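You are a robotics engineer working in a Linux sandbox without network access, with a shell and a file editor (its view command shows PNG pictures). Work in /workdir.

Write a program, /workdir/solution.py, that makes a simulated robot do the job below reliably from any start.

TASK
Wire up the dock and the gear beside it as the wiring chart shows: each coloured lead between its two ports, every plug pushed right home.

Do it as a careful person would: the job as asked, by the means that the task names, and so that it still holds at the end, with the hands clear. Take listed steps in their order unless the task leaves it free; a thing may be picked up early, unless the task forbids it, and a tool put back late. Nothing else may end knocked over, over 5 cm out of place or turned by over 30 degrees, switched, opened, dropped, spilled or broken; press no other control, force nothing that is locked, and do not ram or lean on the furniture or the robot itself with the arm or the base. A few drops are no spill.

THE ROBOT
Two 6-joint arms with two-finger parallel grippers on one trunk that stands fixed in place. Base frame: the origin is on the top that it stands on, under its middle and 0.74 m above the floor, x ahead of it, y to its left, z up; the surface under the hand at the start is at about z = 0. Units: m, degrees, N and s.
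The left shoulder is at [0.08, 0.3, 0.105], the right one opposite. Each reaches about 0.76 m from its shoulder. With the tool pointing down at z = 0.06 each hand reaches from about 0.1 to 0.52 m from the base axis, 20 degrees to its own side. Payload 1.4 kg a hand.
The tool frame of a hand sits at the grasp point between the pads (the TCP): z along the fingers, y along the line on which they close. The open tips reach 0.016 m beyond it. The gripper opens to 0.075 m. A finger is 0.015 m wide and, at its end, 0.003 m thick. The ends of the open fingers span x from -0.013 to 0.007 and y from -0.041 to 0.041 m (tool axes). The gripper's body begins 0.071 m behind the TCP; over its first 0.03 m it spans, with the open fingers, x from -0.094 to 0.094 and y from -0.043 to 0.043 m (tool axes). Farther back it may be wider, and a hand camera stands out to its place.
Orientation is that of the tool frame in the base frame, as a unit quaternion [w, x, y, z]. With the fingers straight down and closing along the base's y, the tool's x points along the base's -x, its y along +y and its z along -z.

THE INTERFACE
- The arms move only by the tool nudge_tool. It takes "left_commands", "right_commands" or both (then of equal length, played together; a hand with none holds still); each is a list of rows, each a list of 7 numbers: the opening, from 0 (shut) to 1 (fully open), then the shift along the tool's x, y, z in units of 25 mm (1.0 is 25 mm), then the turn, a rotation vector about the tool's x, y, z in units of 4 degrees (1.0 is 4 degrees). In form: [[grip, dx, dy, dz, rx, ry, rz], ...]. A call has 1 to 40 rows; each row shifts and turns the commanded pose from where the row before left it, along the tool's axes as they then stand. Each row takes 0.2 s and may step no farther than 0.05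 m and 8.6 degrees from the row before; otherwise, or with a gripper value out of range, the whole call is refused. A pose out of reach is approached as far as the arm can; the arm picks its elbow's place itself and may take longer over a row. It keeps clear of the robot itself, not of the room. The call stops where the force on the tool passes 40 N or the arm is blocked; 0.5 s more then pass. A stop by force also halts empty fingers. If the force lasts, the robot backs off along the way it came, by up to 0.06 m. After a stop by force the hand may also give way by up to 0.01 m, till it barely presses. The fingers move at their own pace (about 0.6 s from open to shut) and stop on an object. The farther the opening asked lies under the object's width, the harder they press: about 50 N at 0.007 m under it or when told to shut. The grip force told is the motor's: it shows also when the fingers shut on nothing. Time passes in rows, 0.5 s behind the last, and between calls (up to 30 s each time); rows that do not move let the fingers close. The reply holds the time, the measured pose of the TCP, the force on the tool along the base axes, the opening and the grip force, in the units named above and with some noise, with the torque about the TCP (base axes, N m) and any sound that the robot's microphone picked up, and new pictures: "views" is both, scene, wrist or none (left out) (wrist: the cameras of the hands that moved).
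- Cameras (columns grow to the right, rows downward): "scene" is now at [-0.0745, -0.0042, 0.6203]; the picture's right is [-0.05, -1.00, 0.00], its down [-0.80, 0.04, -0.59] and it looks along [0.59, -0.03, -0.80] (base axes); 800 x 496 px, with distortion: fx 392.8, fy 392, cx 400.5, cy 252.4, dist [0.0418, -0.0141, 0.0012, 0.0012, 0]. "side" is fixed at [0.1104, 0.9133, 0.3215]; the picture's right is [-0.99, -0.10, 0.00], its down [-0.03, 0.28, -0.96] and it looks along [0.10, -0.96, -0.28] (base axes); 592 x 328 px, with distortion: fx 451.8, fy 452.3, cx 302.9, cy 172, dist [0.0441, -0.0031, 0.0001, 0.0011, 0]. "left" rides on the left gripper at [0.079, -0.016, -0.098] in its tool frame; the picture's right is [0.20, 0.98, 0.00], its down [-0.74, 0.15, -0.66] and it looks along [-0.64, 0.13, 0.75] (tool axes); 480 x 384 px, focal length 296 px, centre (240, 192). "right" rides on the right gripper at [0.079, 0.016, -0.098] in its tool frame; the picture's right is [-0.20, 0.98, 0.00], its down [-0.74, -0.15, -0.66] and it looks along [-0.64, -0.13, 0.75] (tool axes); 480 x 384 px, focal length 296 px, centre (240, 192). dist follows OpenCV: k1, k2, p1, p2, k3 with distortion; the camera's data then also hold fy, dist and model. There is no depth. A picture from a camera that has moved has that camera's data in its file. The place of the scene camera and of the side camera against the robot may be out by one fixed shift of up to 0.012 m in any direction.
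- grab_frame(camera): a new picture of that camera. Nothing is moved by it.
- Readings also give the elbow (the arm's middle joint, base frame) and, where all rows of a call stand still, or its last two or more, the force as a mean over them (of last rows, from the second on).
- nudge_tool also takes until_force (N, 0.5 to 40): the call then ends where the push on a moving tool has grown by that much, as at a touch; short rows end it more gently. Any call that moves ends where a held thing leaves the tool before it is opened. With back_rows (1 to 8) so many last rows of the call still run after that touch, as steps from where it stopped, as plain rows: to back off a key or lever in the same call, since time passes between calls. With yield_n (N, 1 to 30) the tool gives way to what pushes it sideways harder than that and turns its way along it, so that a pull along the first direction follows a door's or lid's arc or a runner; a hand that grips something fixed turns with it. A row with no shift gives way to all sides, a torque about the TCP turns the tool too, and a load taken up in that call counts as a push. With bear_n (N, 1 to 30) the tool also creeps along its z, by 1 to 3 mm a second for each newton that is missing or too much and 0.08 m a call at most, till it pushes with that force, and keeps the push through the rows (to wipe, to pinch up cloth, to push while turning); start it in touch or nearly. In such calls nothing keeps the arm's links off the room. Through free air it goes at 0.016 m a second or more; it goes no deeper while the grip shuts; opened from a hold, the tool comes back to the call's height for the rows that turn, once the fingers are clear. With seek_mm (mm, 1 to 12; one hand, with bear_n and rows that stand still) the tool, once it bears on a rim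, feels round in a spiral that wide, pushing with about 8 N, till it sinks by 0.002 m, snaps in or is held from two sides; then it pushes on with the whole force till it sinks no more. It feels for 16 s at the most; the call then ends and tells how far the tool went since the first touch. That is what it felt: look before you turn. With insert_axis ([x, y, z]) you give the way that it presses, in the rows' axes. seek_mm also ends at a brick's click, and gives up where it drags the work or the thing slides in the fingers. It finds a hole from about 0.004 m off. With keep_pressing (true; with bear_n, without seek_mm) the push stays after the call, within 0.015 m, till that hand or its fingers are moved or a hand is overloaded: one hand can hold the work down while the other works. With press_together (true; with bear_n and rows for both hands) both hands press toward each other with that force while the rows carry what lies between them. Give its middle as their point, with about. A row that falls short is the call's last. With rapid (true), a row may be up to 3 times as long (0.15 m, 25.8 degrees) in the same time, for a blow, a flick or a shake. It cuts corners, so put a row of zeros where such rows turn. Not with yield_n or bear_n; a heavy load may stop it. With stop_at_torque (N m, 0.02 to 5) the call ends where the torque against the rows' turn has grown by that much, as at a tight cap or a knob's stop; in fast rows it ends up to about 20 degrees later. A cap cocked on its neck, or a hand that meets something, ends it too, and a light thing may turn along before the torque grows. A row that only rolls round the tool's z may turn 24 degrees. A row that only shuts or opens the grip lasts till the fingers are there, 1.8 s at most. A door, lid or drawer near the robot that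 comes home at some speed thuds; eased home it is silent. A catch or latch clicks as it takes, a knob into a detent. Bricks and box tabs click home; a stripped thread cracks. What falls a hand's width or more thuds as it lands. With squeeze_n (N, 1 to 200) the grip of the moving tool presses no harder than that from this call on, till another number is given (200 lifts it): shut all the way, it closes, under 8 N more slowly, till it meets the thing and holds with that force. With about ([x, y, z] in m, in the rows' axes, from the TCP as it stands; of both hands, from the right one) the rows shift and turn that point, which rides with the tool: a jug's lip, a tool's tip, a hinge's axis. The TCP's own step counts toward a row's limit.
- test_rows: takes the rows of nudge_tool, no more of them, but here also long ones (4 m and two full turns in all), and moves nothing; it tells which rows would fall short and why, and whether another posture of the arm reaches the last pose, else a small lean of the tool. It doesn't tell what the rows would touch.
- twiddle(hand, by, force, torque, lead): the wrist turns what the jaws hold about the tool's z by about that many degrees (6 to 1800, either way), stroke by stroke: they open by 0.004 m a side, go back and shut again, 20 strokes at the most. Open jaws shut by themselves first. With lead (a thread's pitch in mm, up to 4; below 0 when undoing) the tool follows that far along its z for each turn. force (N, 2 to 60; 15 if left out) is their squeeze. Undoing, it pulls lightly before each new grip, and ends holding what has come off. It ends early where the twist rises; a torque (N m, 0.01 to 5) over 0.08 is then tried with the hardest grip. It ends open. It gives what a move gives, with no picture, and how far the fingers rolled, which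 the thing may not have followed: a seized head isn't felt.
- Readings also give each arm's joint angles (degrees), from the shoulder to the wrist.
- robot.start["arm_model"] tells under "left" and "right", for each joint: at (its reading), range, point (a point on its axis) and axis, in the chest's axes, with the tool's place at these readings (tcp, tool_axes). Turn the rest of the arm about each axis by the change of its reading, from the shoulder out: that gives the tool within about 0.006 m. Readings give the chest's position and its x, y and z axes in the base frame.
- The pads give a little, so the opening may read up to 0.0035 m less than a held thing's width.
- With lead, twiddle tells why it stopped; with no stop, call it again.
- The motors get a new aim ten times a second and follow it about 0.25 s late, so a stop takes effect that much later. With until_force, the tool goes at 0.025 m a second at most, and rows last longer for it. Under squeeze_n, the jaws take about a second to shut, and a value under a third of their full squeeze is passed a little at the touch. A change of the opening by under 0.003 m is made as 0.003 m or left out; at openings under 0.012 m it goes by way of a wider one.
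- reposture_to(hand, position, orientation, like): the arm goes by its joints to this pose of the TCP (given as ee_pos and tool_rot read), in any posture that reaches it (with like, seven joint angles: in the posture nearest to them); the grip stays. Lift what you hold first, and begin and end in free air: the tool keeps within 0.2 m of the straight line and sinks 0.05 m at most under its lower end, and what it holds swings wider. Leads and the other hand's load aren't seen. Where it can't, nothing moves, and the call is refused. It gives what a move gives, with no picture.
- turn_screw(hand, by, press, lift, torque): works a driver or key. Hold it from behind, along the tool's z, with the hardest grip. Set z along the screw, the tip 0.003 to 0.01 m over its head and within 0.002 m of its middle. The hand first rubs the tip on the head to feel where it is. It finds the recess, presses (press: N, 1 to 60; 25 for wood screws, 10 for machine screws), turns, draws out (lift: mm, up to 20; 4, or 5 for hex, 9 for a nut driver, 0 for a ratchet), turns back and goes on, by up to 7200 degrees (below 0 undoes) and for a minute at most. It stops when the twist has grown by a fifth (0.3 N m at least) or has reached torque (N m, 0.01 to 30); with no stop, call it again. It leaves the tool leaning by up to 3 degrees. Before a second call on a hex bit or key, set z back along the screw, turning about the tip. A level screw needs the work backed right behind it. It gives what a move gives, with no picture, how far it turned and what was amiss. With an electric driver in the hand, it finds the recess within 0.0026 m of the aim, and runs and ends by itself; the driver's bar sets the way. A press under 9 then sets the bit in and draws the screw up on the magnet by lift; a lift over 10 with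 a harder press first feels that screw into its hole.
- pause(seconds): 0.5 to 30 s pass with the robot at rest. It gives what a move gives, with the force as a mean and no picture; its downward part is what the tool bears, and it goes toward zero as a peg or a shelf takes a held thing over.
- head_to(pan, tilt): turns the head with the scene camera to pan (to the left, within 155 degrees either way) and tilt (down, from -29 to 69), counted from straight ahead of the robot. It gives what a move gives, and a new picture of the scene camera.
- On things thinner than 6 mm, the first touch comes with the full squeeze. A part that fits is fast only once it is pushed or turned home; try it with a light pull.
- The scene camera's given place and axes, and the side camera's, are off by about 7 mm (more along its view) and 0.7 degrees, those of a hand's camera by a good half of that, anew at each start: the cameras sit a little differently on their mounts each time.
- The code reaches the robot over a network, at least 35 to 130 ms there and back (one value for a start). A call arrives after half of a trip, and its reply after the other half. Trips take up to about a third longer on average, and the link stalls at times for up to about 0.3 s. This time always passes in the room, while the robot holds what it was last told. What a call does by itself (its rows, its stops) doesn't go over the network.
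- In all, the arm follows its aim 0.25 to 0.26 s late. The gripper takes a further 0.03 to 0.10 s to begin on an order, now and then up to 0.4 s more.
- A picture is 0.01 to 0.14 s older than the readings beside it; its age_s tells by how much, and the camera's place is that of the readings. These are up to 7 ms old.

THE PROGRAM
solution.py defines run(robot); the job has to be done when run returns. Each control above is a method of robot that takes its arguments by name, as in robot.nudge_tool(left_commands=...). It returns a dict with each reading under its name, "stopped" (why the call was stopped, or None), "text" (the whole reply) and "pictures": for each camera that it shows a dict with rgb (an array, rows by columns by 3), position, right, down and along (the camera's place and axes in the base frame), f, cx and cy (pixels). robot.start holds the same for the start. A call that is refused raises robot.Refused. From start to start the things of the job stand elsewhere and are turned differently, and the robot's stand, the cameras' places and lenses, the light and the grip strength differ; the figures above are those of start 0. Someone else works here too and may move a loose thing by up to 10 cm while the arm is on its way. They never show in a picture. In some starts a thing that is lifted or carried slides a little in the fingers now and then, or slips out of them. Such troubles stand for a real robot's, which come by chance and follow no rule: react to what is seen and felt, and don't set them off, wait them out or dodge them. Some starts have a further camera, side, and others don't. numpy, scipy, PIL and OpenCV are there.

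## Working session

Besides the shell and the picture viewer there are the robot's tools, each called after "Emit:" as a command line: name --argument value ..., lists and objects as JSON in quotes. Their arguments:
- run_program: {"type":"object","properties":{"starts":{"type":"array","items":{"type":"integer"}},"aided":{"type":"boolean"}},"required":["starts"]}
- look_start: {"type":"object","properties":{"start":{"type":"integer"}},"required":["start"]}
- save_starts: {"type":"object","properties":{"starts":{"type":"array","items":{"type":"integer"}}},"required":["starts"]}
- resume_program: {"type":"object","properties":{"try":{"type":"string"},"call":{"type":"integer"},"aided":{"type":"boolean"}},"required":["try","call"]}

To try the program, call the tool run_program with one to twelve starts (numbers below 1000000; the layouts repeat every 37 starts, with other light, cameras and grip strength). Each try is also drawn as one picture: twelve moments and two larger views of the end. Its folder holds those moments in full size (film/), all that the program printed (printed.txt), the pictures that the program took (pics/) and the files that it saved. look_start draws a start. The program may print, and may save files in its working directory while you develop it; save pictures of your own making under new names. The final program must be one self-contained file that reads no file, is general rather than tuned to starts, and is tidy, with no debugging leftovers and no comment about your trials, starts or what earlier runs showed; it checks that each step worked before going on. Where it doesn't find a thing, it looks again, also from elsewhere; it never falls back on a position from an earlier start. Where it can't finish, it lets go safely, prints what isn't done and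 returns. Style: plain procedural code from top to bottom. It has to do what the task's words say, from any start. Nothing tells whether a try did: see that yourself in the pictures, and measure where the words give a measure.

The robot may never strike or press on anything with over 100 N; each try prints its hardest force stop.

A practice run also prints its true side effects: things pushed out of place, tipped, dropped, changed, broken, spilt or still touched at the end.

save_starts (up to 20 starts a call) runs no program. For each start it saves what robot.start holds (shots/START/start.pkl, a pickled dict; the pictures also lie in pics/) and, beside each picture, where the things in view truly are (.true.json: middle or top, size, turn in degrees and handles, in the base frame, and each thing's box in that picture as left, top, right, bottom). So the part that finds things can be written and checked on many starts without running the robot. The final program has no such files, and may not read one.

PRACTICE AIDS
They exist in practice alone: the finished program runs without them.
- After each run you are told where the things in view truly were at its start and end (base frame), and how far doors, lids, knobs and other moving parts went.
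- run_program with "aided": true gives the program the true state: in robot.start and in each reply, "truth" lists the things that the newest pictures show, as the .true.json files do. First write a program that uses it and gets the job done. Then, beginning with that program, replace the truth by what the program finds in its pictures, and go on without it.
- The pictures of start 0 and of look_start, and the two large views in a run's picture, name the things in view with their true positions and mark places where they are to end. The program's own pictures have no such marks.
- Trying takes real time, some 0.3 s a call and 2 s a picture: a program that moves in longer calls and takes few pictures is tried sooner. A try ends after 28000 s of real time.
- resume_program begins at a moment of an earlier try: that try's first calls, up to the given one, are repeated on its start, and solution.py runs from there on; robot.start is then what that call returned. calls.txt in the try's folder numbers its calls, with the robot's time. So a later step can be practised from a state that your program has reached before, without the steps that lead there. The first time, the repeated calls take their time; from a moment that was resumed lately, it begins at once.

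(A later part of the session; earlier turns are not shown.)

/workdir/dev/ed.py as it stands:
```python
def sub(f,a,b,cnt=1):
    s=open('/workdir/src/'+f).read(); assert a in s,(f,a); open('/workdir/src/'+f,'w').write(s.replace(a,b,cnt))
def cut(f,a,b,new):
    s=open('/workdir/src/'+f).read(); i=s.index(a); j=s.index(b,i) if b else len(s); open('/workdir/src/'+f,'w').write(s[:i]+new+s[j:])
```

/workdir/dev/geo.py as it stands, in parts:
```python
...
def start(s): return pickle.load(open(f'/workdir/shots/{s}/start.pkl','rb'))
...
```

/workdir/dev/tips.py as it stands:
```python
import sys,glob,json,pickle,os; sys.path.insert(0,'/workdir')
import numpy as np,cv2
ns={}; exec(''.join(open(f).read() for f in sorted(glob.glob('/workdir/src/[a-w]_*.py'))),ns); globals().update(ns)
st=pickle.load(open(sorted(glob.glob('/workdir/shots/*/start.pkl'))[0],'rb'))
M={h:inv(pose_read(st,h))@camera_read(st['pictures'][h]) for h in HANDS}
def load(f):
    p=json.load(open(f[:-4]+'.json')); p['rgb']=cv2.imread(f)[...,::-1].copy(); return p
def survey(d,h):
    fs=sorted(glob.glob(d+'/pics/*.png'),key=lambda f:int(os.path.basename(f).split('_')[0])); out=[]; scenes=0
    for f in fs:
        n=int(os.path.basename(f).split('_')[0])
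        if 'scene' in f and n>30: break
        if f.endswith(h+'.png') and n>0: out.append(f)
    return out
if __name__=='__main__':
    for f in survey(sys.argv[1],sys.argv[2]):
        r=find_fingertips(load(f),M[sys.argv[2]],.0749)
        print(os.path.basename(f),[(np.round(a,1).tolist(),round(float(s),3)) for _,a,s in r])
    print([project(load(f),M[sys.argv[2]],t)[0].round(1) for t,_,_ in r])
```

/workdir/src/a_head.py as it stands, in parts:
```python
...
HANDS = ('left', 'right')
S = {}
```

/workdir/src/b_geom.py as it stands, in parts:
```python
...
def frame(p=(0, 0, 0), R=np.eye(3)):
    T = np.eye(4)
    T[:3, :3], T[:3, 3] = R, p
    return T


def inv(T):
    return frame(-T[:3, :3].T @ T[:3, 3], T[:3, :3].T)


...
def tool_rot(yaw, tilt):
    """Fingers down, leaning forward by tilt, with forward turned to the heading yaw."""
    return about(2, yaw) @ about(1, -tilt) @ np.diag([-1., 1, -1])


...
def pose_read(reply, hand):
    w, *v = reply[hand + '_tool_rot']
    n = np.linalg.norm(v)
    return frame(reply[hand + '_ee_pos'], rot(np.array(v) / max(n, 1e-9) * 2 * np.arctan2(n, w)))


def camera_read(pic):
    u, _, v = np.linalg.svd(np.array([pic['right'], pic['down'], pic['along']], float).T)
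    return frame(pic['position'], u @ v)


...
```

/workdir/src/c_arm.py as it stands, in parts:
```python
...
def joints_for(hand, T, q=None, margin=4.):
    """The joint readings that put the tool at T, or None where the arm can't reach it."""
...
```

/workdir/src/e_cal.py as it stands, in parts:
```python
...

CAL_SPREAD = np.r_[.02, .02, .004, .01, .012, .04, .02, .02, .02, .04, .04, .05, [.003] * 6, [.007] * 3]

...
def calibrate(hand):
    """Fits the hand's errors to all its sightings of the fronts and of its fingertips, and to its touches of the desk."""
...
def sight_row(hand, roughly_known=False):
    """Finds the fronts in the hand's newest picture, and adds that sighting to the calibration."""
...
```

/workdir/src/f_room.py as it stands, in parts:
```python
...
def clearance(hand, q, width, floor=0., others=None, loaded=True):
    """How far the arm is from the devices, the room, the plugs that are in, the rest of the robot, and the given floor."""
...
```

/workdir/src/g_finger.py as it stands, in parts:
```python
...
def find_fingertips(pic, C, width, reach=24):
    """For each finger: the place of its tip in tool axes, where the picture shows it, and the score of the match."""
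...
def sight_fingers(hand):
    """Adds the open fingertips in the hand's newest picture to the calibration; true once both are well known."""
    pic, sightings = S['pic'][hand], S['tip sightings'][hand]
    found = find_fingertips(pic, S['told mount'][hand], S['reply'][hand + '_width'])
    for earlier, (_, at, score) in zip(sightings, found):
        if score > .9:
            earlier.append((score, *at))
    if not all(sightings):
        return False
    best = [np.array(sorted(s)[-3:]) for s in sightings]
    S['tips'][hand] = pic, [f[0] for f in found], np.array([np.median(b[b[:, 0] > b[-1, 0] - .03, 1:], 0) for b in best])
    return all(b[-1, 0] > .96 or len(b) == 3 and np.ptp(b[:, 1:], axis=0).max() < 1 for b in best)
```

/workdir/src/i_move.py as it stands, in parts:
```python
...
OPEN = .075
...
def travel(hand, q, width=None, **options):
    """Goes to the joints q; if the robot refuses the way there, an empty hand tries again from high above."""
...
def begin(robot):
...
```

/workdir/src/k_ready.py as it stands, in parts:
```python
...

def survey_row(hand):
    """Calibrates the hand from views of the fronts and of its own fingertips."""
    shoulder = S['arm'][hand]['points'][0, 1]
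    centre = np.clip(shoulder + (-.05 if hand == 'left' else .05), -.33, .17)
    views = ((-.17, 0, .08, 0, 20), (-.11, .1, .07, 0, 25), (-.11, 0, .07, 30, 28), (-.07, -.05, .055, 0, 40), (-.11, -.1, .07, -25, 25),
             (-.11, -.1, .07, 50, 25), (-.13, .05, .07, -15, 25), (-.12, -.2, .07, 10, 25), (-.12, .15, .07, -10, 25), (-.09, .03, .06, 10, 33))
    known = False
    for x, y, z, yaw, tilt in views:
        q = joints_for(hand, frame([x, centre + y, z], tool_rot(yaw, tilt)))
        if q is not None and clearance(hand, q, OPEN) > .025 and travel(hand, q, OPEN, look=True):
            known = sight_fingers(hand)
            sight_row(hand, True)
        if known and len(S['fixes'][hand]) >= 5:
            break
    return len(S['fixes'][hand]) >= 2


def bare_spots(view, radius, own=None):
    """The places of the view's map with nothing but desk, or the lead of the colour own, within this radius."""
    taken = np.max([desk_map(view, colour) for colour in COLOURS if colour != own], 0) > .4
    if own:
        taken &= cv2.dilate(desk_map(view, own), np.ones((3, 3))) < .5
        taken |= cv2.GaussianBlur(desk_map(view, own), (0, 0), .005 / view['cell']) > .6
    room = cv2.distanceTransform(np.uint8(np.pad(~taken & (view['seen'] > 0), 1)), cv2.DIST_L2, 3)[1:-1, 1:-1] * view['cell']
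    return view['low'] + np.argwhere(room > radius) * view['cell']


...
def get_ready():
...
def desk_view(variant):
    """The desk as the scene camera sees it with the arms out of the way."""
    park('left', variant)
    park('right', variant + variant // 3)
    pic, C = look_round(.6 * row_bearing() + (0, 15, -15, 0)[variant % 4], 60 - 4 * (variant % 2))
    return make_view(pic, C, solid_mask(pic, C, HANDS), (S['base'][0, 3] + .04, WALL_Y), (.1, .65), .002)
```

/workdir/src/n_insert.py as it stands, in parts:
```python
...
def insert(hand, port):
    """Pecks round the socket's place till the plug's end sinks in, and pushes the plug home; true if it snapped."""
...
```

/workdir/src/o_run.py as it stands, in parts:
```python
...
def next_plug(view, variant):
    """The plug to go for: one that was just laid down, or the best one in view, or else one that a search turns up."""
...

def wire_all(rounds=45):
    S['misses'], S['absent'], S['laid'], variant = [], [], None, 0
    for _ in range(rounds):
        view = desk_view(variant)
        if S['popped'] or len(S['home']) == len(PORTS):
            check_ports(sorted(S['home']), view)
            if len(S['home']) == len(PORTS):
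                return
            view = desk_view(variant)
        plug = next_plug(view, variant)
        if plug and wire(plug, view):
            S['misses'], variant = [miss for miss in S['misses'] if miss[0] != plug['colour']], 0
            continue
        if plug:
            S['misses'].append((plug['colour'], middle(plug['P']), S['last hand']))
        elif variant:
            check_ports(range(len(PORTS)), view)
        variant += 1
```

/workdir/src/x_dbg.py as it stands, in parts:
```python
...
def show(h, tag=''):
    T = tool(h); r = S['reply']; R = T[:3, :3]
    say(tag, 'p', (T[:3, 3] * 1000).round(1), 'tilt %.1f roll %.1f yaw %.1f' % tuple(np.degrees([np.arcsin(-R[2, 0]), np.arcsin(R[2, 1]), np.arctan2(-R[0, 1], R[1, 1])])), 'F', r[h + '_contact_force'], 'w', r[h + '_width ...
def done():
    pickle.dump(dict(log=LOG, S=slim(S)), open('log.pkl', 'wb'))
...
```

```bash
cd /workdir; cat > dev/tips2.py <<'E'
import sys; sys.path.insert(0,'/workdir/dev')
from tips import *
np.set_printoptions(precision=1,suppress=True,linewidth=200)
store=pickle.load(open('dev/mounts.pkl','rb'))
d=pickle.load(open('shots/291/start.pkl','rb'))
for h in HANDS: store['runs/072_start291',h]=(inv(pose_read(d,h))@camera_read(d['pictures'][h]),None)
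def pics(run,h):
    fs=sorted(glob.glob(run+'/pics/*.png'),key=lambda f:int(os.path.basename(f).split('_')[0]))
    fs=[f for f in fs if f.endswith(h+'.png') and int(os.path.basename(f).split('_')[0])>0]
    n=[int(os.path.basename(f).split('_')[0]) for f in fs]; out=fs[:1]
    for a,b,f in zip(n,n[1:],fs[1:]):
        if b-a>6: break
        out.append(f)
    return out
def final(founds):
    sightings=([],[])
    for found in founds:
        for e,(_,at,s) in zip(sightings,found):
            if s>.9: e.append((s,*at))
    if not all(sightings): return None,False,[max([s[0] for s in e],default=0) for e in sightings]
    best=[np.array(sorted(s)[-3:]) for s in sightings]
    return np.array([np.median(b[b[:,0]>b[-1,0]-.03,1:],0) for b in best]),all(b[-1,0]>.96 or len(b)==3 and np.ptp(b[:,1:],axis=0).max()<1 for b in best),[b[-1,0] for b in best]
def job(key):
    run,h=key; C=store[key][0]; P=[load(f) for f in pics(run,h)]
    old=final([find_fingertips(p,C,.0749) for p in P])
    new=final([[max(f,key=lambda x:x[2]) for f in zip(*[find_fingertips(p,C@frame([0,0,dz]),.0749) for dz in (-.012,0,.012)])] for p in P])
    return key,len(P),old,new
if __name__=='__main__':
    from multiprocessing import Pool
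    R=Pool(6).map(job,list(store))
    print('none',sum(r[2][0] is None for r in R),sum(r[3][0] is None for r in R),'known',sum(r[2][1] for r in R),sum(r[3][1] for r in R),len(R))
    D=np.array([(r[3][0]-r[2][0]).ravel() for r in R if r[2][0] is not None and r[3][0] is not None]); print(np.round(D.mean(0),2).tolist(),np.round(D.std(0),2).tolist(),np.abs(D).max(0))
    for key,n,o,w in R:
        if o[0] is None or w[0] is None or np.abs(o[0]-w[0]).max()>.7: print(key,n,None if o[0] is None else o[0].ravel(),np.array(o[2])*100,None if w[0] is None else w[0].ravel(),np.array(w[2])*100,w[1])
E
time python3 dev/tips2.py
```

```text
none 5 3 known 213 217 240
[-0.06, -0.23, 0.02, -0.14] [0.13, 0.32, 0.11, 0.36] [0.6 1.2 0.4 1.2]
('runs/042_start20', 'left') 6 [335.7 155.5 161.3 124.2] [99.5 96.9] [335.7 155.7 161.8 123.3] [99.5 97.3] True
('runs/042_start7', 'left') 10 None [99.1  0. ] None [99.1  0. ] False
('runs/042_start7', 'right') 6 [325.6 143.2 157.5 172.8] [98.1 97. ] [325.1 142.5 157.7 172.1] [98.2 97.4] True
('runs/046_start22', 'left') 6 [327.2 157.6 151.6 126.4] [99.  97.7] [327.1 157.9 151.3 127.1] [99.  97.8] True
('runs/046_start25', 'right') 5 [315.1 133.7 146.9 163.1] [95.6 96.5] [314.8 132.9 147.  163. ] [97. 98.] True
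('runs/048_start33', 'right') 5 [319.5 130.4 161.4 157.5] [95.9 96.4] [319.1 129.3 161.5 157.3] [98.2 96.4] True
('runs/049_start44', 'right') 5 [320.4 132.9 157.2 160.8] [97.7 95.6] [320.  131.8 157.2 160.4] [98.3 96.2] True
('runs/052_start109', 'right') 5 [313.1 135.  146.6 163.6] [96.3 98.8] [313.1 134.3 146.6 163.6] [97.7 98.8] True
('runs/052_start81', 'left') 8 [328.7 158.5 158.  128.4] [98.8 95.1] [328.8 159.  158.1 127.5] [99.1 96.5] True
('runs/052_start83', 'right') 7 [332.1 132.4 157.2 162.5] [97.8 95.9] [331.7 131.7 157.2 162.5] [98.1 95.9] True
('runs/052_start95', 'left') 8 [317.3 157.8 141.1 125.7] [97.7 96.6] [317.2 157.3 140.9 126.4] [98.5 98.1] True
('runs/053_start114', 'right') 8 [322.8 138.5 160.1 166.9] [97.2 97.2] [322.5 137.5 160.1 166.9] [98.  97.2] True
('runs/060_start148', 'right') 10 [319.8 145.3 162.2 172.2] [93.7 96.5] [319.3 144.5 162.3 171.8] [95.9 97.4] True
('runs/060_start175', 'left') 6 [324.9 165.5 145.1 133.9] [97.4 97.1] [324.8 165.7 144.7 134.7] [98.  98.1] True
('runs/065_start187', 'left') 7 [329.4 163.4 147.2 130.8] [97.3 95.1] [329.5 163.8 146.9 131.6] [97.6 95.9] True
('runs/065_start191', 'left') 10 [332.8 165.1 168.  137.4] [96.7 91.9] [332.7 165.2 168.  136.7] [96.7 93.1] False
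('runs/065_start191', 'right') 6 [326.7 136.7 156.7 165.5] [98.4 98.7] [326.3 135.9 156.7 165.4] [98.7 98.7] True
('runs/066_start213', 'right') 10 [314.2 139.3 150.9 166.5] [92.8 98.3] [313.7 138.1 150.8 166.2] [95.  98.8] False
('runs/066_start218', 'left') 6 [327.  167.3 161.  139.8] [98.4 96.6] [326.9 166.9 161.3 138.8] [99.2 97.6] True
('runs/070_start239', 'left') 10 None [97.5  0. ] [317.6 171.4 154.8 145.2] [98.5 91.1] False
('runs/071_start246', 'right') 8 [336.6 137.3 167.4 167.3] [97.6 97.9] [336.3 136.5 167.4 167. ] [98.  98.7] True
('runs/071_start249', 'right') 10 None [ 0.  95.1] None [ 0.  95.3] False
('runs/071_start250', 'left') 10 None [97.8  0. ] None [97.8  0. ] False
('runs/071_start257', 'left') 10 [314.2 170.2 149.7 143.2] [97.7 92.5] [314.1 169.7 150.1 142. ] [99.  93.7] False
('runs/072_start291', 'left') 10 None [98.  0.] [326.8 169.5 170.5 142.6] [98.1 92.5] True
real	0m8.050s
user	0m13.345s
sys	0m0.913s
```

```bash
cd /workdir; rm -f v/a.png; grep -n "^OPEN" src/*.py; sed -n 1,80p src/j_find.py | grep -n "def look_at" -A22; grep -n "def look_at" -A24 src/*.py | head -60; cat > dev/tips3.py <<'E'
import sys; sys.path.insert(0,'/workdir/dev')
from tips2 import *
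ims=[]
for run,h in (('runs/042_start7','left'),('runs/071_start250','left'),('runs/070_start239','left'),('runs/071_start249','right'),('runs/072_start291','left')):
    C=store[run,h][0]; sv=pics(run,h)
    fs=sorted(glob.glob(run+f'/pics/*_{h}.png'),key=lambda f:int(os.path.basename(f).split('_')[0]))[1:45]
    out=[]
    for f in fs:
        r=find_fingertips(load(f),C,.0749)
        out.append('%s%d/%d'%('*' if f in sv else '',r[0][2]*100,r[1][2]*100))
    print(run,h,*out)
    ims.append(np.hstack([cv2.imread(f)[90:230,110:370] for f in sv[:10:2]]+[cv2.imread(fs[len(sv)])[90:230,110:370]]))
cv2.imwrite('v/a.png',np.vstack(ims))
E
python3 dev/tips3.py
```

```text
src/i_move.py:8:OPEN = .075
src/m_take.py:17:def look_at(hand, place, yaw, variant=0, lift=0.):
src/m_take.py-18-    """Takes a picture of this place of the desk from close above, if possible along the heading yaw."""
src/m_take.py-19-    bearing = heading(place - S['arm'][hand]['points'][0])
src/m_take.py-20-    yaw, lift = bearing + np.clip(wrap(yaw - bearing), -95, 95), max(lift, .016 if S['home'] and place[0] > -.15 else 0)
src/m_take.py-21-    turns = np.roll([yaw, (yaw + bearing) / 2, bearing, 0, bearing + 50, bearing - 50], -variant).tolist()
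src/m_take.py-22-    stances = ((10, .02, .05), (0, .01, .05), (15, .05, .07), (25, .075, .075), (-15, -.01, .065), (40, .11, .085))
src/m_take.py-23-    for aside in (0, .04, .08):
src/m_take.py-24-        for (tilt, ahead, z), turn in product(stances, turns + [bearing + 90, bearing - 90] * (aside > 0)):
src/m_take.py-25-            aim = apply(frame([place[0], place[1], z + lift], about(2, bearing)), [aside, 0, 0])
src/m_take.py-26-            T = frame(aim, about(2, turn)) @ frame([-ahead, 0, 0], tool_rot(0, tilt))
src/m_take.py-27-            C = T @ S['mount'][hand]
src/m_take.py-28-            u, v = project(S['pic'][hand], C, place)[0]
src/m_take.py-29-            shown = in_sight(C[:3, 3], place) and (not aside or 50 < u < 430 and 40 < v < 200)
src/m_take.py-30-            if shown and travel(hand, reachable(hand, T, OPEN, .013), OPEN, look=True):
src/m_take.py-31-                return hand_view(hand, place, .12 + lift)
src/m_take.py-32-    return None
src/m_take.py-33-
src/m_take.py-34-
src/m_take.py-35-def look_closely(hand, plug):
src/m_take.py-36-    """The plug as the hand's camera shows it from close by, or None if it isn't there."""
src/m_take.py-37-    least = .4 if plug.get('sure', 0) > .7 else .5
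src/m_take.py-38-    for variant in (0, 1, 2):
src/m_take.py-39-        place = middle(plug['P'])
src/m_take.py-40-        view = look_at(hand, place, heading(plug['P'][:, 0]), variant)
src/m_take.py-41-        found = find_plugs(view, plug['colour']) if view else []
--
src/n_insert.py:250:def look_at_port(port, again=False):
src/n_insert.py-251-    """How far the plug in this port stands out, as a hand's camera sees it from above; None if it gets no good view."""
src/n_insert.py-252-    hand = hand_for(port)
src/n_insert.py-253-    park(HANDS[hand == 'left'])
src/n_insert.py-254-    stances = ((-.055, .075, 0), (-.06, .09, 0), (-.07, .105, 0), (-.07, .08, 10), (-.08, .09, 20), (-.09, .07, 25), (-.11, .08, 35))
src/n_insert.py-255-    for (x, z, tilt), yaw in product(stances, (20, -20) if again else (0,)):
src/n_insert.py-256-        T = frame([0, PORTS[port][3], z], about(2, yaw)) @ frame([x, 0, 0], tool_rot(0, tilt))
src/n_insert.py-257-        if travel(hand, reachable(hand, T, OPEN, .008), OPEN, look=True):
src/n_insert.py-258-            fix = sight_row(hand)
src/n_insert.py-259-            if fix:
src/n_insert.py-260-                S['skew'] = fix['C'] @ inv(camera(hand))
src/n_insert.py-261-                return standing_out(hand, port)
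src/n_insert.py-262-    return None
src/n_insert.py-263-
src/n_insert.py-264-
src/n_insert.py-265-def press_again(port, out, view, redo):
src/n_insert.py-266-    """Grips the plug just seen to stand out so far and pushes it home; with redo, it is laid on the desk unless it snaps."""
src/n_insert.py-267-    hand, size = hand_for(port), PLUGS[PORTS[port][2]]
src/n_insert.py-268-    width, out = size[1] + .01, np.clip(out, .001, size[3] - .003)
src/n_insert.py-269-    was_home = port in S['home']
src/n_insert.py-270-    S['home'].discard(port)
src/n_insert.py-271-    for load in usual_loads(port):
src/n_insert.py-272-        T = port_pose(port, -out - .003) @ inv(load)
src/n_insert.py-273-        if can_insert(hand, port, load, width, .002) and travel(hand, joints_for(hand, T @ frame([0, 0, -.035])), width):
src/n_insert.py-274-            anchor(hand)
runs/042_start7 left *94/64 *96/54 *99/84 *99/80 *79/84 *98/75 *93/85 *99/89 *96/85 *73/67 61/98 98/98 99/98 81/98 98/98 98/98 98/93 62/81 51/60 66/63 98/92 63/80 70/52 70/49 98/94 67/73 25/63 24/56 24/59 97/94 92/97 92/96 91/89 98/85 94/61 96/98 98/96 94/95 95/98 94/98 99/95 96/78 95/82 90/81
runs/071_start250 left *96/85 *95/76 *83/78 *95/80 *79/60 *96/82 *96/77 *97/81 *96/80 *88/70 93/80 68/97 72/75 61/42 3/35 65/49 88/59 97/93 67/81 69/80 49/75 68/75 89/74 97/88 66/82 37/58 38/63 37/61 97/56 97/91 73/72 80/54 64/51 65/57 83/70 88/96 70/79 79/59 80/56 97/96 96/97 96/92 95/83 97/91
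runs/070_start239 left *86/87 *96/79 *85/82 *96/87 *79/83 *88/81 *97/68 *95/86 *97/88 *74/73 93/68 95/76 97/70 94/72 94/70 97/71 71/61 56/50 62/50 90/70 96/97 74/81 76/76 75/62 75/72 89/75 97/96 97/95 98/94 69/65 72/66 71/68 97/71 97/67 93/71 68/71 96/96 66/79 62/72 66/72 92/72 96/84 73/80 76/74
runs/071_start249 right *63/82 *83/95 *61/81 *79/71 *76/86 *79/74 *70/90 *79/91 *88/70 *53/82 96/95 88/95 53/72 52/54 52/43 96/96 97/96 59/77 84/68 85/71 96/96 95/91 60/58 65/30 65/64 94/96 85/95 96/95 94/95 61/75 44/46 50/50 71/67 76/88 80/76 62/55 62/66 96/94 96/96 61/76 62/52 61/48 62/73 94/91
runs/072_start291 left *97/79 *97/80 *97/73 *95/58 *82/89 *97/88 *97/80 *97/89 *97/88 *87/61 97/69 72/70 31/53 52/49 92/80 96/60 87/65 97/60 87/65 97/89 68/78 40/62 60/62 97/69 97/89 68/80 39/61 41/62 60/64 93/88 69/79 38/61 43/64 40/62 98/77 68/79 36/60 39/61 61/64 97/90 73/67 52/68 60/70 87/90
```

View /workdir/v/a.png

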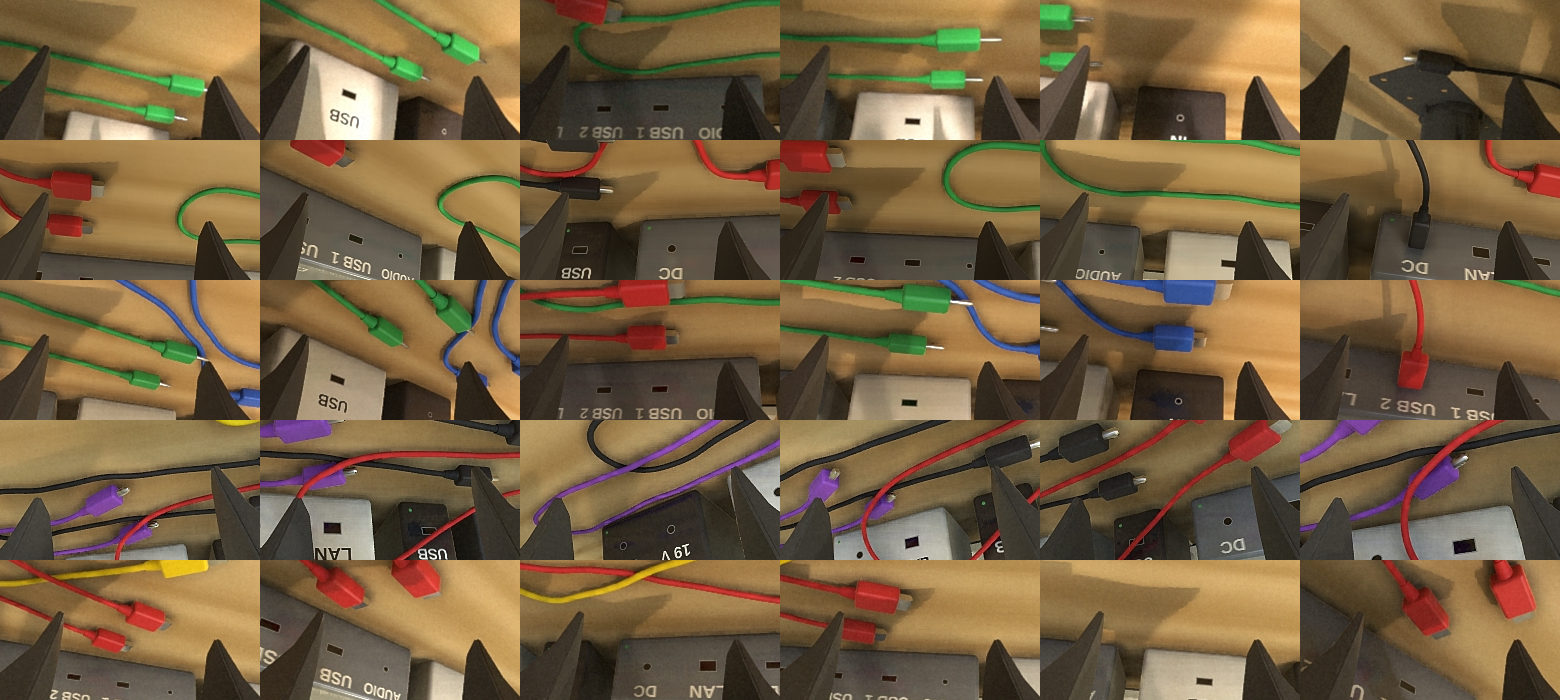

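```bash
cd /workdir; cat > dev/tips4.py <<'E'
import sys; sys.path.insert(0,'/workdir/dev')
from tips2 import *
def job(key):
    run,h=key; C,T=store[key]
    if T is None: return None
    P=[load(f) for f in pics(run,h)]
    ref=final([find_fingertips(p,T,.0749) for p in P])
    F=[[find_fingertips(p,C@frame([0,0,dz]),.0749) for dz in (0,-.012,.012)] for p in P]
    out=[ref]
    for pen in (1,0,.01,.02):
        out.append(final([[max(enumerate(f),key=lambda x:x[1][2]-pen*(x[0]>0))[1] for f in zip(*t)] for t in F]))
    return None if any(o[0] is None for o in out) else [(o[0]-ref[0]).ravel() for o in out[1:]]
from multiprocessing import Pool
R=np.array([r for r in Pool(6).map(job,list(store)) if r])
print(len(R)); 
for i,n in enumerate(('old','multi','pen.01','pen.02')): print(n,np.round(R[:,i].mean(0),2).tolist(),np.round(R[:,i].std(0),2).tolist(),np.abs(R[:,i]).max(0))
E
python3 dev/tips4.py
```

```text
234
old [0.01, -0.01, -0.02, 0.02] [0.14, 0.34, 0.17, 0.35] [0.5 1.1 0.6 1.1]
multi [-0.06, -0.23, -0.0, -0.12] [0.14, 0.3, 0.16, 0.31] [0.4 1.1 0.6 1. ]
pen.01 [-0.02, -0.1, -0.01, -0.05] [0.13, 0.29, 0.16, 0.31] [0.5 1.1 0.6 0.9]
pen.02 [-0.0, -0.03, -0.01, -0.01] [0.13, 0.32, 0.18, 0.33] [0.5 1.1 0.7 1. ]
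```

```bash
cd /workdir; python3 - <<'E'
exec(open('/workdir/dev/ed.py').read())
sub('g_finger.py','''    """Adds the open fingertips in the hand's newest picture to the calibration; true once both are well known."""
    pic, sightings = S['pic'][hand], S['tip sightings'][hand]
    found = find_fingertips(pic, S['told mount'][hand], S['reply'][hand + '_width'])
''','''    """Adds the open fingertips in the hand's newest picture to the calibration; true once both are well known.
    The camera may sit nearer to them or farther from them than it is said to."""
    pic, sightings, shifts = S['pic'][hand], S['tip sightings'][hand], np.array([0, -.012, .012])
    tries = [find_fingertips(pic, S['told mount'][hand] @ frame([0, 0, shift]), S['reply'][hand + '_width']) for shift in shifts]
    found = [matches[np.argmax([score for _, _, score in matches] - abs(shifts))] for matches in zip(*tries)]
''')
cut('k_ready.py','def survey_row(hand):','def bare_spots(','''def look_from(hand, x, y, z, yaw, tilt):
    """Takes a picture with the open hand, y counted from the middle of its side of the row; false if it can't get there."""
    centre = np.clip(S['arm'][hand]['points'][0, 1] + (-.05 if hand == 'left' else .05), -.33, .17)
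    q = joints_for(hand, frame([x, centre + y, z], tool_rot(yaw, tilt)))
    return q is not None and clearance(hand, q, OPEN) > .025 and travel(hand, q, OPEN, look=True)


def survey_row(hand):
    """Calibrates the hand from views of the fronts and of its own fingertips, which show best against bare wood."""
    views = ((-.17, 0, .08, 0, 20), (-.11, .1, .07, 0, 25), (-.11, 0, .07, 30, 28), (-.07, -.05, .055, 0, 40), (-.11, -.1, .07, -25, 25),
             (-.11, -.1, .07, 50, 25), (-.13, .05, .07, -15, 25), (-.12, -.2, .07, 10, 25), (-.12, .15, .07, -10, 25), (-.09, .03, .06, 10, 33))
    known = False
    for stance in views:
        if look_from(hand, *stance):
            known = sight_fingers(hand)
            sight_row(hand, True)
        if known and len(S['fixes'][hand]) >= 5:
            break
    for x, (y, yaw) in product((-.2, -.24, -.16), ((0, 0), (.1, 25), (-.1, -25), (.05, -40))):
        known = known or look_from(hand, x, y, .08, yaw, 0) and sight_fingers(hand)
    calibrate(hand)
    return len(S['fixes'][hand]) >= 2


''')
sub('e_cal.py','[.003] * 6, [.007] * 3]','[.003] * 5, .005, [.007] * 3]')
sub('o_run.py','''def wire_all(rounds=45):
''','''def wire_all(rounds=45, seconds=5400):
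''')
sub('o_run.py','''            view = desk_view(variant)
        plug = next_plug(view, variant)
''','''            view = desk_view(variant)
        if S['reply']['time'] > seconds:
            return
        plug = next_plug(view, variant)
''')
E
cat > src/t1.py <<'E'
_sf=sight_fingers
def sight_fingers(h):
    r=_sf(h); show(h,'fingers %s %s'%(r,[[round(float(x[0]),3) for x in s] for s in S['tip sightings'][h]])); return r
def run(robot):
    begin(robot)
    try:
        say(get_ready(), S['wiring'])
        for h in HANDS: say(h,len(S['fixes'][h]),len(S['touches'][h]),h in S['tips'] and S['tips'][h][2].ravel(),'\n',S['cal'][h])
    finally: done()
E
./mk t1.py; sed -n 45,75p src/k_ready.py
```

```text
        S['wiring'] = read_chart(*look_round(row_bearing() + turn, tilt))
        if S['wiring']:
            return True
    return False


def look_from(hand, x, y, z, yaw, tilt):
    """Takes a picture with the open hand, y counted from the middle of its side of the row; false if it can't get there."""
    centre = np.clip(S['arm'][hand]['points'][0, 1] + (-.05 if hand == 'left' else .05), -.33, .17)
    q = joints_for(hand, frame([x, centre + y, z], tool_rot(yaw, tilt)))
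    return q is not None and clearance(hand, q, OPEN) > .025 and travel(hand, q, OPEN, look=True)


def survey_row(hand):
    """Calibrates the hand from views of the fronts and of its own fingertips, which show best against bare wood."""
    views = ((-.17, 0, .08, 0, 20), (-.11, .1, .07, 0, 25), (-.11, 0, .07, 30, 28), (-.07, -.05, .055, 0, 40), (-.11, -.1, .07, -25, 25),
             (-.11, -.1, .07, 50, 25), (-.13, .05, .07, -15, 25), (-.12, -.2, .07, 10, 25), (-.12, .15, .07, -10, 25), (-.09, .03, .06, 10, 33))
    known = False
    for stance in views:
        if look_from(hand, *stance):
            known = sight_fingers(hand)
            sight_row(hand, True)
        if known and len(S['fixes'][hand]) >= 5:
            break
    for x, (y, yaw) in product((-.2, -.24, -.16), ((0, 0), (.1, 25), (-.1, -25), (.05, -40))):
        known = known or look_from(hand, x, y, .08, yaw, 0) and sight_fingers(hand)
    calibrate(hand)
    return len(S['fixes'][hand]) >= 2


def bare_spots(view, radius, own=None):
```

Emit:
run_program --starts '[291,7,250,239,249]'

```text
start 291: the program ran to its end; ended at 104 s after 63 calls; force stops 0; side effects: none; picture: runs/074_start291/film.png
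truly, at the start (base frame, m): green lead middle [0.289, 0.469, 0.003]; green plug middle [0.336, 0.614, 0.006], turned -37.0 degrees; green plug middle [0.372, 0.576, 0.006], turned -37.0 degrees; blue lead middle [0.205, 0.312, 0.003]; blue plug middle [0.164, 0.453, 0.006], turned 6.0 degrees; red lead middle [0.359, 0.121, 0.003]; red plug middle [0.383, 0.265, 0.006], turned -16.0 degrees; red plug middle [0.429, 0.241, 0.006], turned -15.0 degrees; yellow lead middle [0.343, 0.138, 0.005]; yellow plug middle [0.254, 0.261, 0.007], turned 20.0 degrees; yellow plug middle [0.317, 0.274, 0.007], turned 31.0 degrees; black lead middle [0.143, -0.092, 0.003]; black plug middle [0.129, 0.054, 0.007], turned -4.0 degrees; black plug middle [0.18, 0.042, 0.007], turned -4.0 degrees; purple lead middle [0.363, -0.202, 0.003]; purple plug middle [0.372, -0.055, 0.007], turned -13.0 degrees
truly, at the end (base frame, m): green lead middle [0.289, 0.469, 0.003]; green plug middle [0.336, 0.614, 0.006], turned -37.0 degrees; green plug middle [0.372, 0.576, 0.006], turned -37.0 degrees; blue lead middle [0.205, 0.312, 0.003]; blue plug middle [0.164, 0.453, 0.006], turned 6.0 degrees; blue plug middle [0.217, 0.451, 0.006], turned 6.0 degrees; red lead middle [0.359, 0.121, 0.003]; red plug middle [0.383, 0.265, 0.006], turned -16.0 degrees; red plug middle [0.429, 0.241, 0.006], turned -15.0 degrees; yellow lead middle [0.343, 0.138, 0.005]; yellow plug middle [0.254, 0.261, 0.007], turned 20.0 degrees; yellow plug middle [0.317, 0.274, 0.007], turned 31.0 degrees; black lead middle [0.143, -0.092, 0.003]; black plug middle [0.129, 0.054, 0.007], turned -4.0 degrees; black plug middle [0.18, 0.042, 0.007], turned -4.0 degrees; purple lead middle [0.363, -0.202, 0.003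]

start 7: the program ran to its end; ended at 110 s after 66 calls; force stops 0; side effects: none; picture: runs/074_start7/film.png
truly, at the start (base frame, m): green lead middle [0.418, 0.015, 0.003]; green plug middle [0.381, 0.16, 0.006], turned 4.0 degrees; green plug middle [0.434, 0.156, 0.006], turned 4.0 degrees; blue lead middle [0.137, 0.02, 0.003]; blue plug middle [0.102, 0.163, 0.006], turned 4.0 degrees; blue plug middle [0.154, 0.158, 0.006], turned 4.0 degrees; red lead middle [0.279, -0.169, 0.003]; red plug middle [0.329, -0.031, 0.006], turned -30.0 degrees; red plug middle [0.37, -0.064, 0.006], turned -30.0 degrees; yellow lead middle [0.277, -0.283, 0.005]; yellow plug middle [0.237, -0.141, 0.007], turned 5.0 degrees; yellow plug middle [0.29, -0.142, 0.007], turned 6.0 degrees; black lead middle [0.234, -0.369, 0.003]; black plug middle [0.136, -0.258, 0.007], turned 33.0 degrees; black plug middle [0.185, -0.241, 0.007], turned 29.0 degrees; purple lead middle [0.425, -0.46, 0.003]
truly, at the end (base frame, m): green lead middle [0.418, 0.015, 0.003]; green plug middle [0.381, 0.16, 0.006], turned 4.0 degrees; green plug middle [0.434, 0.156, 0.006], turned 4.0 degrees; blue lead middle [0.137, 0.02, 0.003]; blue plug middle [0.102, 0.163, 0.006], turned 4.0 degrees; blue plug middle [0.154, 0.158, 0.006], turned 4.0 degrees; red lead middle [0.279, -0.169, 0.003]; red plug middle [0.329, -0.031, 0.006], turned -30.0 degrees; red plug middle [0.37, -0.064, 0.006], turned -30.0 degrees; yellow lead middle [0.277, -0.283, 0.005]; yellow plug middle [0.237, -0.141, 0.007], turned 5.0 degrees; yellow plug middle [0.29, -0.142, 0.007], turned 6.0 degrees; black lead middle [0.234, -0.369, 0.003]; black plug middle [0.136, -0.258,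 0.007], turned 33.0 degrees; black plug middle [0.185, -0.241, 0.007], turned 29.0 degrees; purple lead middle [0.425, -0.46, 0.003]

start 250: the program ran to its end; ended at 118 s after 69 calls; force stops 0; side effects: none; picture: runs/074_start250/film.png
truly, at the start (base frame, m): green lead middle [0.385, 0.393, 0.003]; green plug middle [0.362, 0.54, 0.006], turned -1.0 degrees; green plug middle [0.414, 0.532, 0.006], turned -1.0 degrees; blue lead middle [0.234, 0.351, 0.003]; blue plug middle [0.156, 0.475, 0.006], turned 22.0 degrees; blue plug middle [0.207, 0.488, 0.006], turned 22.0 degrees; red lead middle [0.349, 0.092, 0.003]; red plug middle [0.36, 0.205, 0.006], turned -1.0 degrees; red plug middle [0.412, 0.196, 0.006], turned -1.0 degrees; yellow lead middle [0.228, 0.052, 0.003]; yellow plug middle [0.252, 0.199, 0.007], turned -19.0 degrees; yellow plug middle [0.298, 0.174, 0.007], turned -19.0 degrees; black lead middle [0.354, -0.07, 0.003]; black plug middle [0.361, 0.077, 0.007], turned -12.0 degrees; black plug middle [0.41, 0.058, 0.007], turned -14.0 degrees; purple lead middle [0.441, -0.183, 0.003]
truly, at the end (base frame, m): green lead middle [0.385, 0.393, 0.003]; green plug middle [0.362, 0.54, 0.006], turned -1.0 degrees; green plug middle [0.414, 0.532, 0.006], turned -1.0 degrees; blue lead middle [0.234, 0.351, 0.003]; blue plug middle [0.156, 0.475, 0.006], turned 22.0 degrees; blue plug middle [0.207, 0.488, 0.006], turned 22.0 degrees; red lead middle [0.349, 0.092, 0.003]; red plug middle [0.36, 0.205, 0.006], turned -1.0 degrees; red plug middle [0.412, 0.196, 0.006], turned -1.0 degrees; yellow lead middle [0.228, 0.052, 0.003]; yellow plug middle [0.252, 0.199, 0.007], turned -19.0 degrees; yellow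 plug middle [0.298, 0.174, 0.007], turned -19.0 degrees; black lead middle [0.354, -0.07, 0.003]; black plug middle [0.361, 0.077, 0.007], turned -12.0 degrees; black plug middle [0.41, 0.058, 0.007], turned -14.0 degrees; purple lead middle [0.441, -0.183, 0.003]

start 239: the program ran to its end; ended at 117 s after 68 calls; force stops 0; side effects: none; picture: runs/074_start239/film.png
truly, at the start (base frame, m): green lead middle [0.367, 0.092, 0.003]; green plug middle [0.36, 0.241, 0.006], turned -7.0 degrees; green plug middle [0.41, 0.227, 0.006], turned -7.0 degrees; blue lead middle [0.319, 0.227, 0.003]; blue plug middle [0.358, 0.342, 0.006], turned 2.0 degrees; blue plug middle [0.411, 0.335, 0.006], turned 2.0 degrees; red lead middle [0.39, -0.072, 0.003]; red plug middle [0.376, 0.073, 0.006], turned -4.0 degrees; red plug middle [0.427, 0.062, 0.006], turned -5.0 degrees; yellow lead middle [0.227, -0.176, 0.003]; yellow plug middle [0.222, -0.027, 0.007], turned -8.0 degrees; yellow plug middle [0.272, -0.042, 0.007], turned -8.0 degrees; black lead middle [0.155, -0.393, 0.003]; black plug middle [0.22, -0.261, 0.007], turned -36.0 degrees; black plug middle [0.257, -0.298, 0.007], turned -36.0 degrees; purple lead middle [0.379, -0.448, 0.003]
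truly, at the end (base frame, m): green lead middle [0.367, 0.092, 0.003]; green plug middle [0.36, 0.241, 0.006], turned -7.0 degrees; green plug middle [0.41, 0.227, 0.006], turned -7.0 degrees; blue lead middle [0.319, 0.227, 0.003]; blue plug middle [0.358, 0.342, 0.006], turned 2.0 degrees; blue plug middle [0.411, 0.335, 0.006], turned 2.0 degrees; red lead middle [0.39, -0.072, 0.003]; red plug middle [0.376, 0.073, 0.006], turned -4.0 degrees; red plug middle [0.427, 0.062, 0.006], turned -5.0 degrees; yellow lead middle [0.227, -0.176, 0.003]; yellow plug middle [0.222, -0.027, 0.007], turned -8.0 degrees; yellow plug middle [0.272, -0.042, 0.007], turned -8.0 degrees; black lead middle [0.155, -0.393, 0.003]; black plug middle [0.22, -0.261, 0.007], turned -36.0 degrees; black plug middle [0.257, -0.298, 0.007], turned -36.0 degrees; purple lead middle [0.379, -0.448, 0.003]

start 249: the program ran to its end; ended at 118 s after 69 calls; force stops 0; side effects: none; picture: runs/074_start249/film.png
truly, at the start (base frame, m): green lead middle [0.399, 0.123, 0.003]; green plug middle [0.332, 0.256, 0.006], turned 17.0 degrees; green plug middle [0.385, 0.264, 0.006], turned 17.0 degrees; blue lead middle [0.169, 0.108, 0.003]; blue plug middle [0.154, 0.254, 0.006], turned -4.0 degrees; blue plug middle [0.205, 0.242, 0.006], turned -4.0 degrees; red lead middle [0.431, -0.189, 0.024]; red plug middle [0.358, -0.073, 0.006], turned 30.0 degrees; red plug middle [0.407, -0.054, 0.006], turned 30.0 degrees; yellow lead middle [0.288, -0.104, 0.003]; yellow plug middle [0.238, 0.036, 0.007], turned 9.0 degrees; yellow plug middle [0.291, 0.037, 0.007], turned 9.0 degrees; black lead middle [0.391, -0.291, 0.003]; black plug middle [0.361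, -0.147, 0.007], turned 2.0 degrees; black plug middle [0.413, -0.154, 0.007], turned 2.0 degrees; purple lead middle [0.433, -0.407, 0.003]
truly, at the end (base frame, m): green lead middle [0.399, 0.123, 0.003]; green plug middle [0.332, 0.256, 0.006], turned 17.0 degrees; green plug middle [0.385, 0.264, 0.006], turned 17.0 degrees; blue lead middle [0.169, 0.108, 0.003]; blue plug middle [0.154, 0.254, 0.006], turned -4.0 degrees; blue plug middle [0.205, 0.242, 0.006], turned -4.0 degrees; red lead middle [0.431, -0.189, 0.024]; red plug middle [0.358, -0.073, 0.006], turned 30.0 degrees; red plug middle [0.407, -0.054, 0.006], turned 30.0 degrees; yellow lead middle [0.288, -0.104, 0.003]; yellow plug middle [0.238, 0.036, 0.007], turned 9.0 degrees; yellow plug middle [0.291, 0.037, 0.007], turned 9.0 degrees; black lead middle [0.391, -0.291, 0.003]; black plug middle [0.361, -0.147, 0.007], turned 2.0 degrees; black plug middle [0.413, -0.154, 0.007], turned 2.0 degrees; purple lead middle [0.433, -0.407, 0.003]
```

```bash
cd /workdir; ./mkfinal; for s in 291 7 250 239 249; do echo == $s; grep -v ">>" runs/074_start$s/dbg.txt | grep -A1 -E "^[0-9]+ (left|right) " | cut -c1-220; grep fingers runs/074_start$s/dbg.txt | awk '{print}' | cut -c1-170 | tail -n 22 | grep -B1 -A0 "True" | head -8; done
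```

```text
== 291
63 left 8 2 [326.8789 169.9756 170.4376 142.1111] 
 [ 0.0068  0.0025 -0.0032 -0.002  -0.0143 -0.0025 -0.0009  0.0038  0.     -0.0222  0.0095  0.0155 -0.0019  0.0001 -0.001  -0.0049 -0.0021 -0.0175  0.004  -0.     -0.002 ]
63 right 5 2 [316.2391 134.5444 146.5832 163.8135] 
 [-0.0068  0.0032 -0.0019  0.0004 -0.0009 -0.0051  0.0006 -0.0008 -0.0088 -0.0667 -0.0127 -0.0464 -0.0028 -0.0007 -0.0017  0.004   0.0003  0.0001  0.0073  0.0041 -0.0017]
15 fingers False [[0.975, 0.978, 0.978, 0.951, 0.972, 0.98], [0.933, 0.915]] p [-131.3   84.3   69.3] tilt 24.3 roll -0.0 yaw -14.1 F [4.2, 0.1, 1.4] w 0.075 0.2
16 fingers True [[0.975, 0.978, 0.978, 0.951, 0.972, 0.98, 0.979], [0.933, 0.915, 0.938]] p [-119.2 -165.9   69.9] tilt 25.1 roll -0.5 yaw 9.3 F [-4.0, 4.3, -2.1] w 0.075
37 fingers False [[0.971], []] p [-172.5 -330.9   81. ] tilt 19.7 roll 0.1 yaw 0.5 F [-0.4, 0.5, 2.2] w 0.075 0.0
38 fingers True [[0.971, 0.979], [0.978]] p [-111.  -229.2   70.3] tilt 25.0 roll 0.3 yaw 0.5 F [-3.7, -5.1, -0.9] w 0.075 0.1
39 fingers True [[0.971, 0.979, 0.979], [0.978]] p [-111.7 -331.3   67.4] tilt 27.6 roll -0.2 yaw 29.2 F [4.9, 2.9, 0.7] w 0.075 0.1
40 fingers True [[0.971, 0.979, 0.979, 0.983], [0.978]] p [ -72.5 -379.2   52.8] tilt 39.1 roll -0.1 yaw 0.8 F [3.9, 3.6, 0.3] w 0.075 0.0
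41 fingers True [[0.971, 0.979, 0.979, 0.983], [0.978, 0.985]] p [-108.8 -428.2   68.7] tilt 25.1 roll 0.2 yaw -24.5 F [-2.3, -0.4, -3.2] w 0.075 0.0
42 fingers True [[0.971, 0.979, 0.979, 0.983, 0.964], [0.978, 0.985]] p [-111.6 -431.1   68.7] tilt 24.3 roll 0.1 yaw 49.3 F [4.1, 1.6, 1.1] w 0.075 0.0
== 7
66 left 8 2 [326.591  166.0715 155.956  135.5936] 
 [ 0.0139  0.0131 -0.001  -0.0014 -0.009   0.0204 -0.0085  0.0097  0.0002  0.0006 -0.0389  0.0537 -0.0005 -0.     -0.0003 -0.0008 -0.0009  0.0023  0.0057  0.0012 -0.002 ]
66 right 5 2 [325.2329 142.7169 157.543  172.5887] 
 [ 0.0233  0.0133 -0.0015 -0.0038 -0.0089  0.025  -0.0015  0.0064  0.0218  0.0528  0.0419 -0.0249 -0.0018 -0.0004 -0.0003 -0.002  -0.0019 -0.0006  0.0065 -0.0004  0.004 ]
19 fingers False [[0.949, 0.962, 0.991, 0.991, 0.987, 0.929, 0.991, 0.966, 0.984], [0.905, 0.905, 0.92]] p [-199.7  172.    79. ] tilt 0.7 roll 0.2 yaw -0.1 F [-4.5, 3.4,
20 fingers True [[0.949, 0.962, 0.991, 0.991, 0.987, 0.929, 0.991, 0.966, 0.984, 0.981], [0.905, 0.905, 0.92, 0.975]] p [-201.7  272.7   78.4] tilt 0.1 roll 0.6 yaw 24.5 
--
44 fingers False [[0.977, 0.953], []] p [ -72.9 -213.3   54.9] tilt 39.2 roll 0.1 yaw 0.8 F [0.4, 0.9, 0.6] w 0.075 0.0
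45 fingers True [[0.977, 0.953], [0.968]] p [-107.8 -262.4   70.7] tilt 25.4 roll 0.4 yaw -24.0 F [-4.7, 1.4, -2.1] w 0.075 0.0
== 250
69 left 10 2 [318.4571 171.3947 155.0944 142.3364] 
 [ 0.0115  0.026  -0.003   0.0019 -0.0132 -0.0192  0.0031  0.0125 -0.0017  0.0365 -0.0189 -0.0651 -0.0019 -0.0001  0.0005  0.0012 -0.0025 -0.0042  0.0061  0.0027 -0.0026]
69 right 5 2 [328.2266 134.2188 157.0096 165.437 ] 
 [ 0.004   0.0283 -0.001   0.0058 -0.0033 -0.0123 -0.0061  0.0086 -0.0029  0.0566  0.0579  0.0933 -0.0016 -0.001  -0.0006 -0.0023  0.0012  0.0017  0.0042 -0.0052  0.0055]
19 fingers False [[0.968, 0.958, 0.97, 0.973, 0.974, 0.971, 0.966], [0.958, 0.914]] p [-201.8   34.7   78.4] tilt 0.5 roll 0.3 yaw 0.6 F [-4.1, 1.0, -1.4] w 0.075 0.2
20 fingers True [[0.968, 0.958, 0.97, 0.973, 0.974, 0.971, 0.966, 0.975], [0.958, 0.914, 0.947]] p [-199.7  135.7   79.2] tilt 0.4 roll 0.3 yaw 25.5 F [-3.1, -1.4, -1.7] 
42 fingers False [[], [0.967]] p [-172.1 -330.1   82.2] tilt 19.3 roll 0.2 yaw 0.8 F [-0.5, -1.4, 2.2] w 0.075 0.0
43 fingers True [[0.961], [0.967, 0.961]] p [-111.8 -229.8   73. ] tilt 24.7 roll 0.1 yaw 0.5 F [-3.9, -5.8, -1.2] w 0.075 0.0
44 fingers True [[0.961, 0.939], [0.967, 0.961]] p [-111.7 -331.5   68.1] tilt 27.3 roll -0.2 yaw 29.2 F [4.7, 3.6, 0.4] w 0.075 0.0
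45 fingers True [[0.961, 0.939, 0.967], [0.967, 0.961]] p [ -72.2 -377.9   53.1] tilt 39.1 roll -0.4 yaw 1.0 F [5.2, 3.3, 0.2] w 0.075 0.0
46 fingers True [[0.961, 0.939, 0.967], [0.967, 0.961, 0.979]] p [-110.5 -428.6   68. ] tilt 24.8 roll 0.1 yaw -24.4 F [-0.1, -0.2, -3.1] w 0.075 0.0
47 fingers True [[0.961, 0.939, 0.967], [0.967, 0.961, 0.979]] p [-111.5 -431.1   68.8] tilt 24.4 roll 0.2 yaw 49.1 F [3.7, 1.3, 1.5] w 0.075 0.1
== 239
68 left 7 2 [317.7181 171.4235 155.3053 144.8444] 
 [-0.0031 -0.005  -0.0006 -0.0028 -0.0118  0.0141 -0.0029  0.0165 -0.0037  0.0146  0.0097  0.0302 -0.0017 -0.0002 -0.0005  0.0013 -0.0018 -0.0046  0.0107  0.0015  0.0084]
68 right 5 2 [340.0427 131.445  161.961  163.4211] 
 [-0.0159 -0.0062 -0.0014  0.0037 -0.0081  0.0109  0.0079  0.0053 -0.0044 -0.0518  0.0016 -0.0048 -0.0009  0.0009 -0.0019 -0.0057  0.0007  0.0059  0.0033 -0.0026  0.0027]
20 fingers False [[0.979, 0.985, 0.974, 0.95, 0.983, 0.989, 0.989], [0.919, 0.959]] p [-199.5  270.7   80.3] tilt 0.3 roll 0.2 yaw 25.4 F [4.1, 0.6, 0.2] w 0.0749 0.1
21 fingers True [[0.979, 0.985, 0.974, 0.95, 0.983, 0.989, 0.989, 0.915], [0.919, 0.959, 0.968]] p [-199.4   67.5   80. ] tilt 0.5 roll -0.4 yaw -24.5 F [-3.9, 3.9, -1.5]
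--
43 fingers False [[0.959, 0.96], [0.967]] p [-113.5 -171.5   69.5] tilt 24.2 roll -0.1 yaw 0.9 F [-3.6, -3.1, -1.3] w 0.0749 0.1
44 fingers True [[0.959, 0.96, 0.953], [0.967]] p [-112.6 -265.7   69.4] tilt 27.6 roll 0.1 yaw 29.0 F [4.3, 0.5, 0.9] w 0.0749 0.1
45 fingers True [[0.959, 0.96, 0.953, 0.941], [0.967]] p [ -72.3 -315.    54.1] tilt 39.5 roll 0.2 yaw 0.7 F [3.6, 1.0, 1.4] w 0.0749 0.0
46 fingers True [[0.959, 0.96, 0.953, 0.941, 0.903], [0.967]] p [-110.3 -362.8   71.2] tilt 25.4 roll 0.1 yaw -24.2 F [-4.2, 0.1, -1.9] w 0.0749 0.1
== 249
69 left 5 2 [321.7184 162.1312 150.423  130.0831] 
 [ 0.0059 -0.0048 -0.0015 -0.0009 -0.0017  0.0036 -0.0029 -0.0025 -0.0041 -0.0193  0.0041 -0.0116 -0.0011  0.     -0.0002  0.0009  0.001   0.0025  0.002  -0.0005 -0.0089]
69 right 10 2 [323.9579 136.8786 147.2029 166.927 ] 
 [ 0.029  -0.0026 -0.0031  0.0054 -0.0193  0.0018 -0.0077  0.0125  0.0126  0.0639 -0.0173 -0.0379 -0.0016 -0.0002 -0.0008  0.0009 -0.002   0.0042  0.002   0.0082 -0.0044]
9 fingers False [[], [0.98]] p [-172.8  170.3   80.2] tilt 19.5 roll 0.0 yaw -0.5 F [1.0, -0.1, 2.0] w 0.0751 0.1
10 fingers True [[0.985], [0.98, 0.971]] p [-112.7  271.2   70.3] tilt 24.5 roll 0.3 yaw 0.8 F [-2.0, 0.8, 2.0] w 0.0751 0.0
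11 fingers True [[0.985, 0.95], [0.98, 0.971]] p [-109.7  168.2   70.5] tilt 27.9 roll -0.7 yaw 29.3 F [-3.7, 3.3, -2.4] w 0.0751 0.1
12 fingers True [[0.985, 0.95, 0.99], [0.98, 0.971, 0.931]] p [-70.4 121.8  55.3] tilt 39.8 roll 0.2 yaw 0.6 F [0.1, 0.0, 2.2] w 0.0751 0.0
13 fingers True [[0.985, 0.95, 0.99], [0.98, 0.971, 0.931, 0.986]] p [-108.    69.7   70.5] tilt 25.6 roll 0.0 yaw -24.1 F [-4.6, 3.6, -1.0] w 0.0751 0.0
14 fingers True [[0.985, 0.95, 0.99], [0.98, 0.971, 0.931, 0.986, 0.927]] p [-110.7   68.8   69.5] tilt 24.5 roll -0.1 yaw 49.3 F [-4.3, 4.4, -2.1] w 0.0751 0.0
--
46 fingers False [[0.916], [0.924, 0.912, 0.954]] p [-199.3 -266.9   80.2] tilt 0.4 roll -0.2 yaw 0.5 F [-5.0, 0.3, -1.9] w 0.0751 0.0
```

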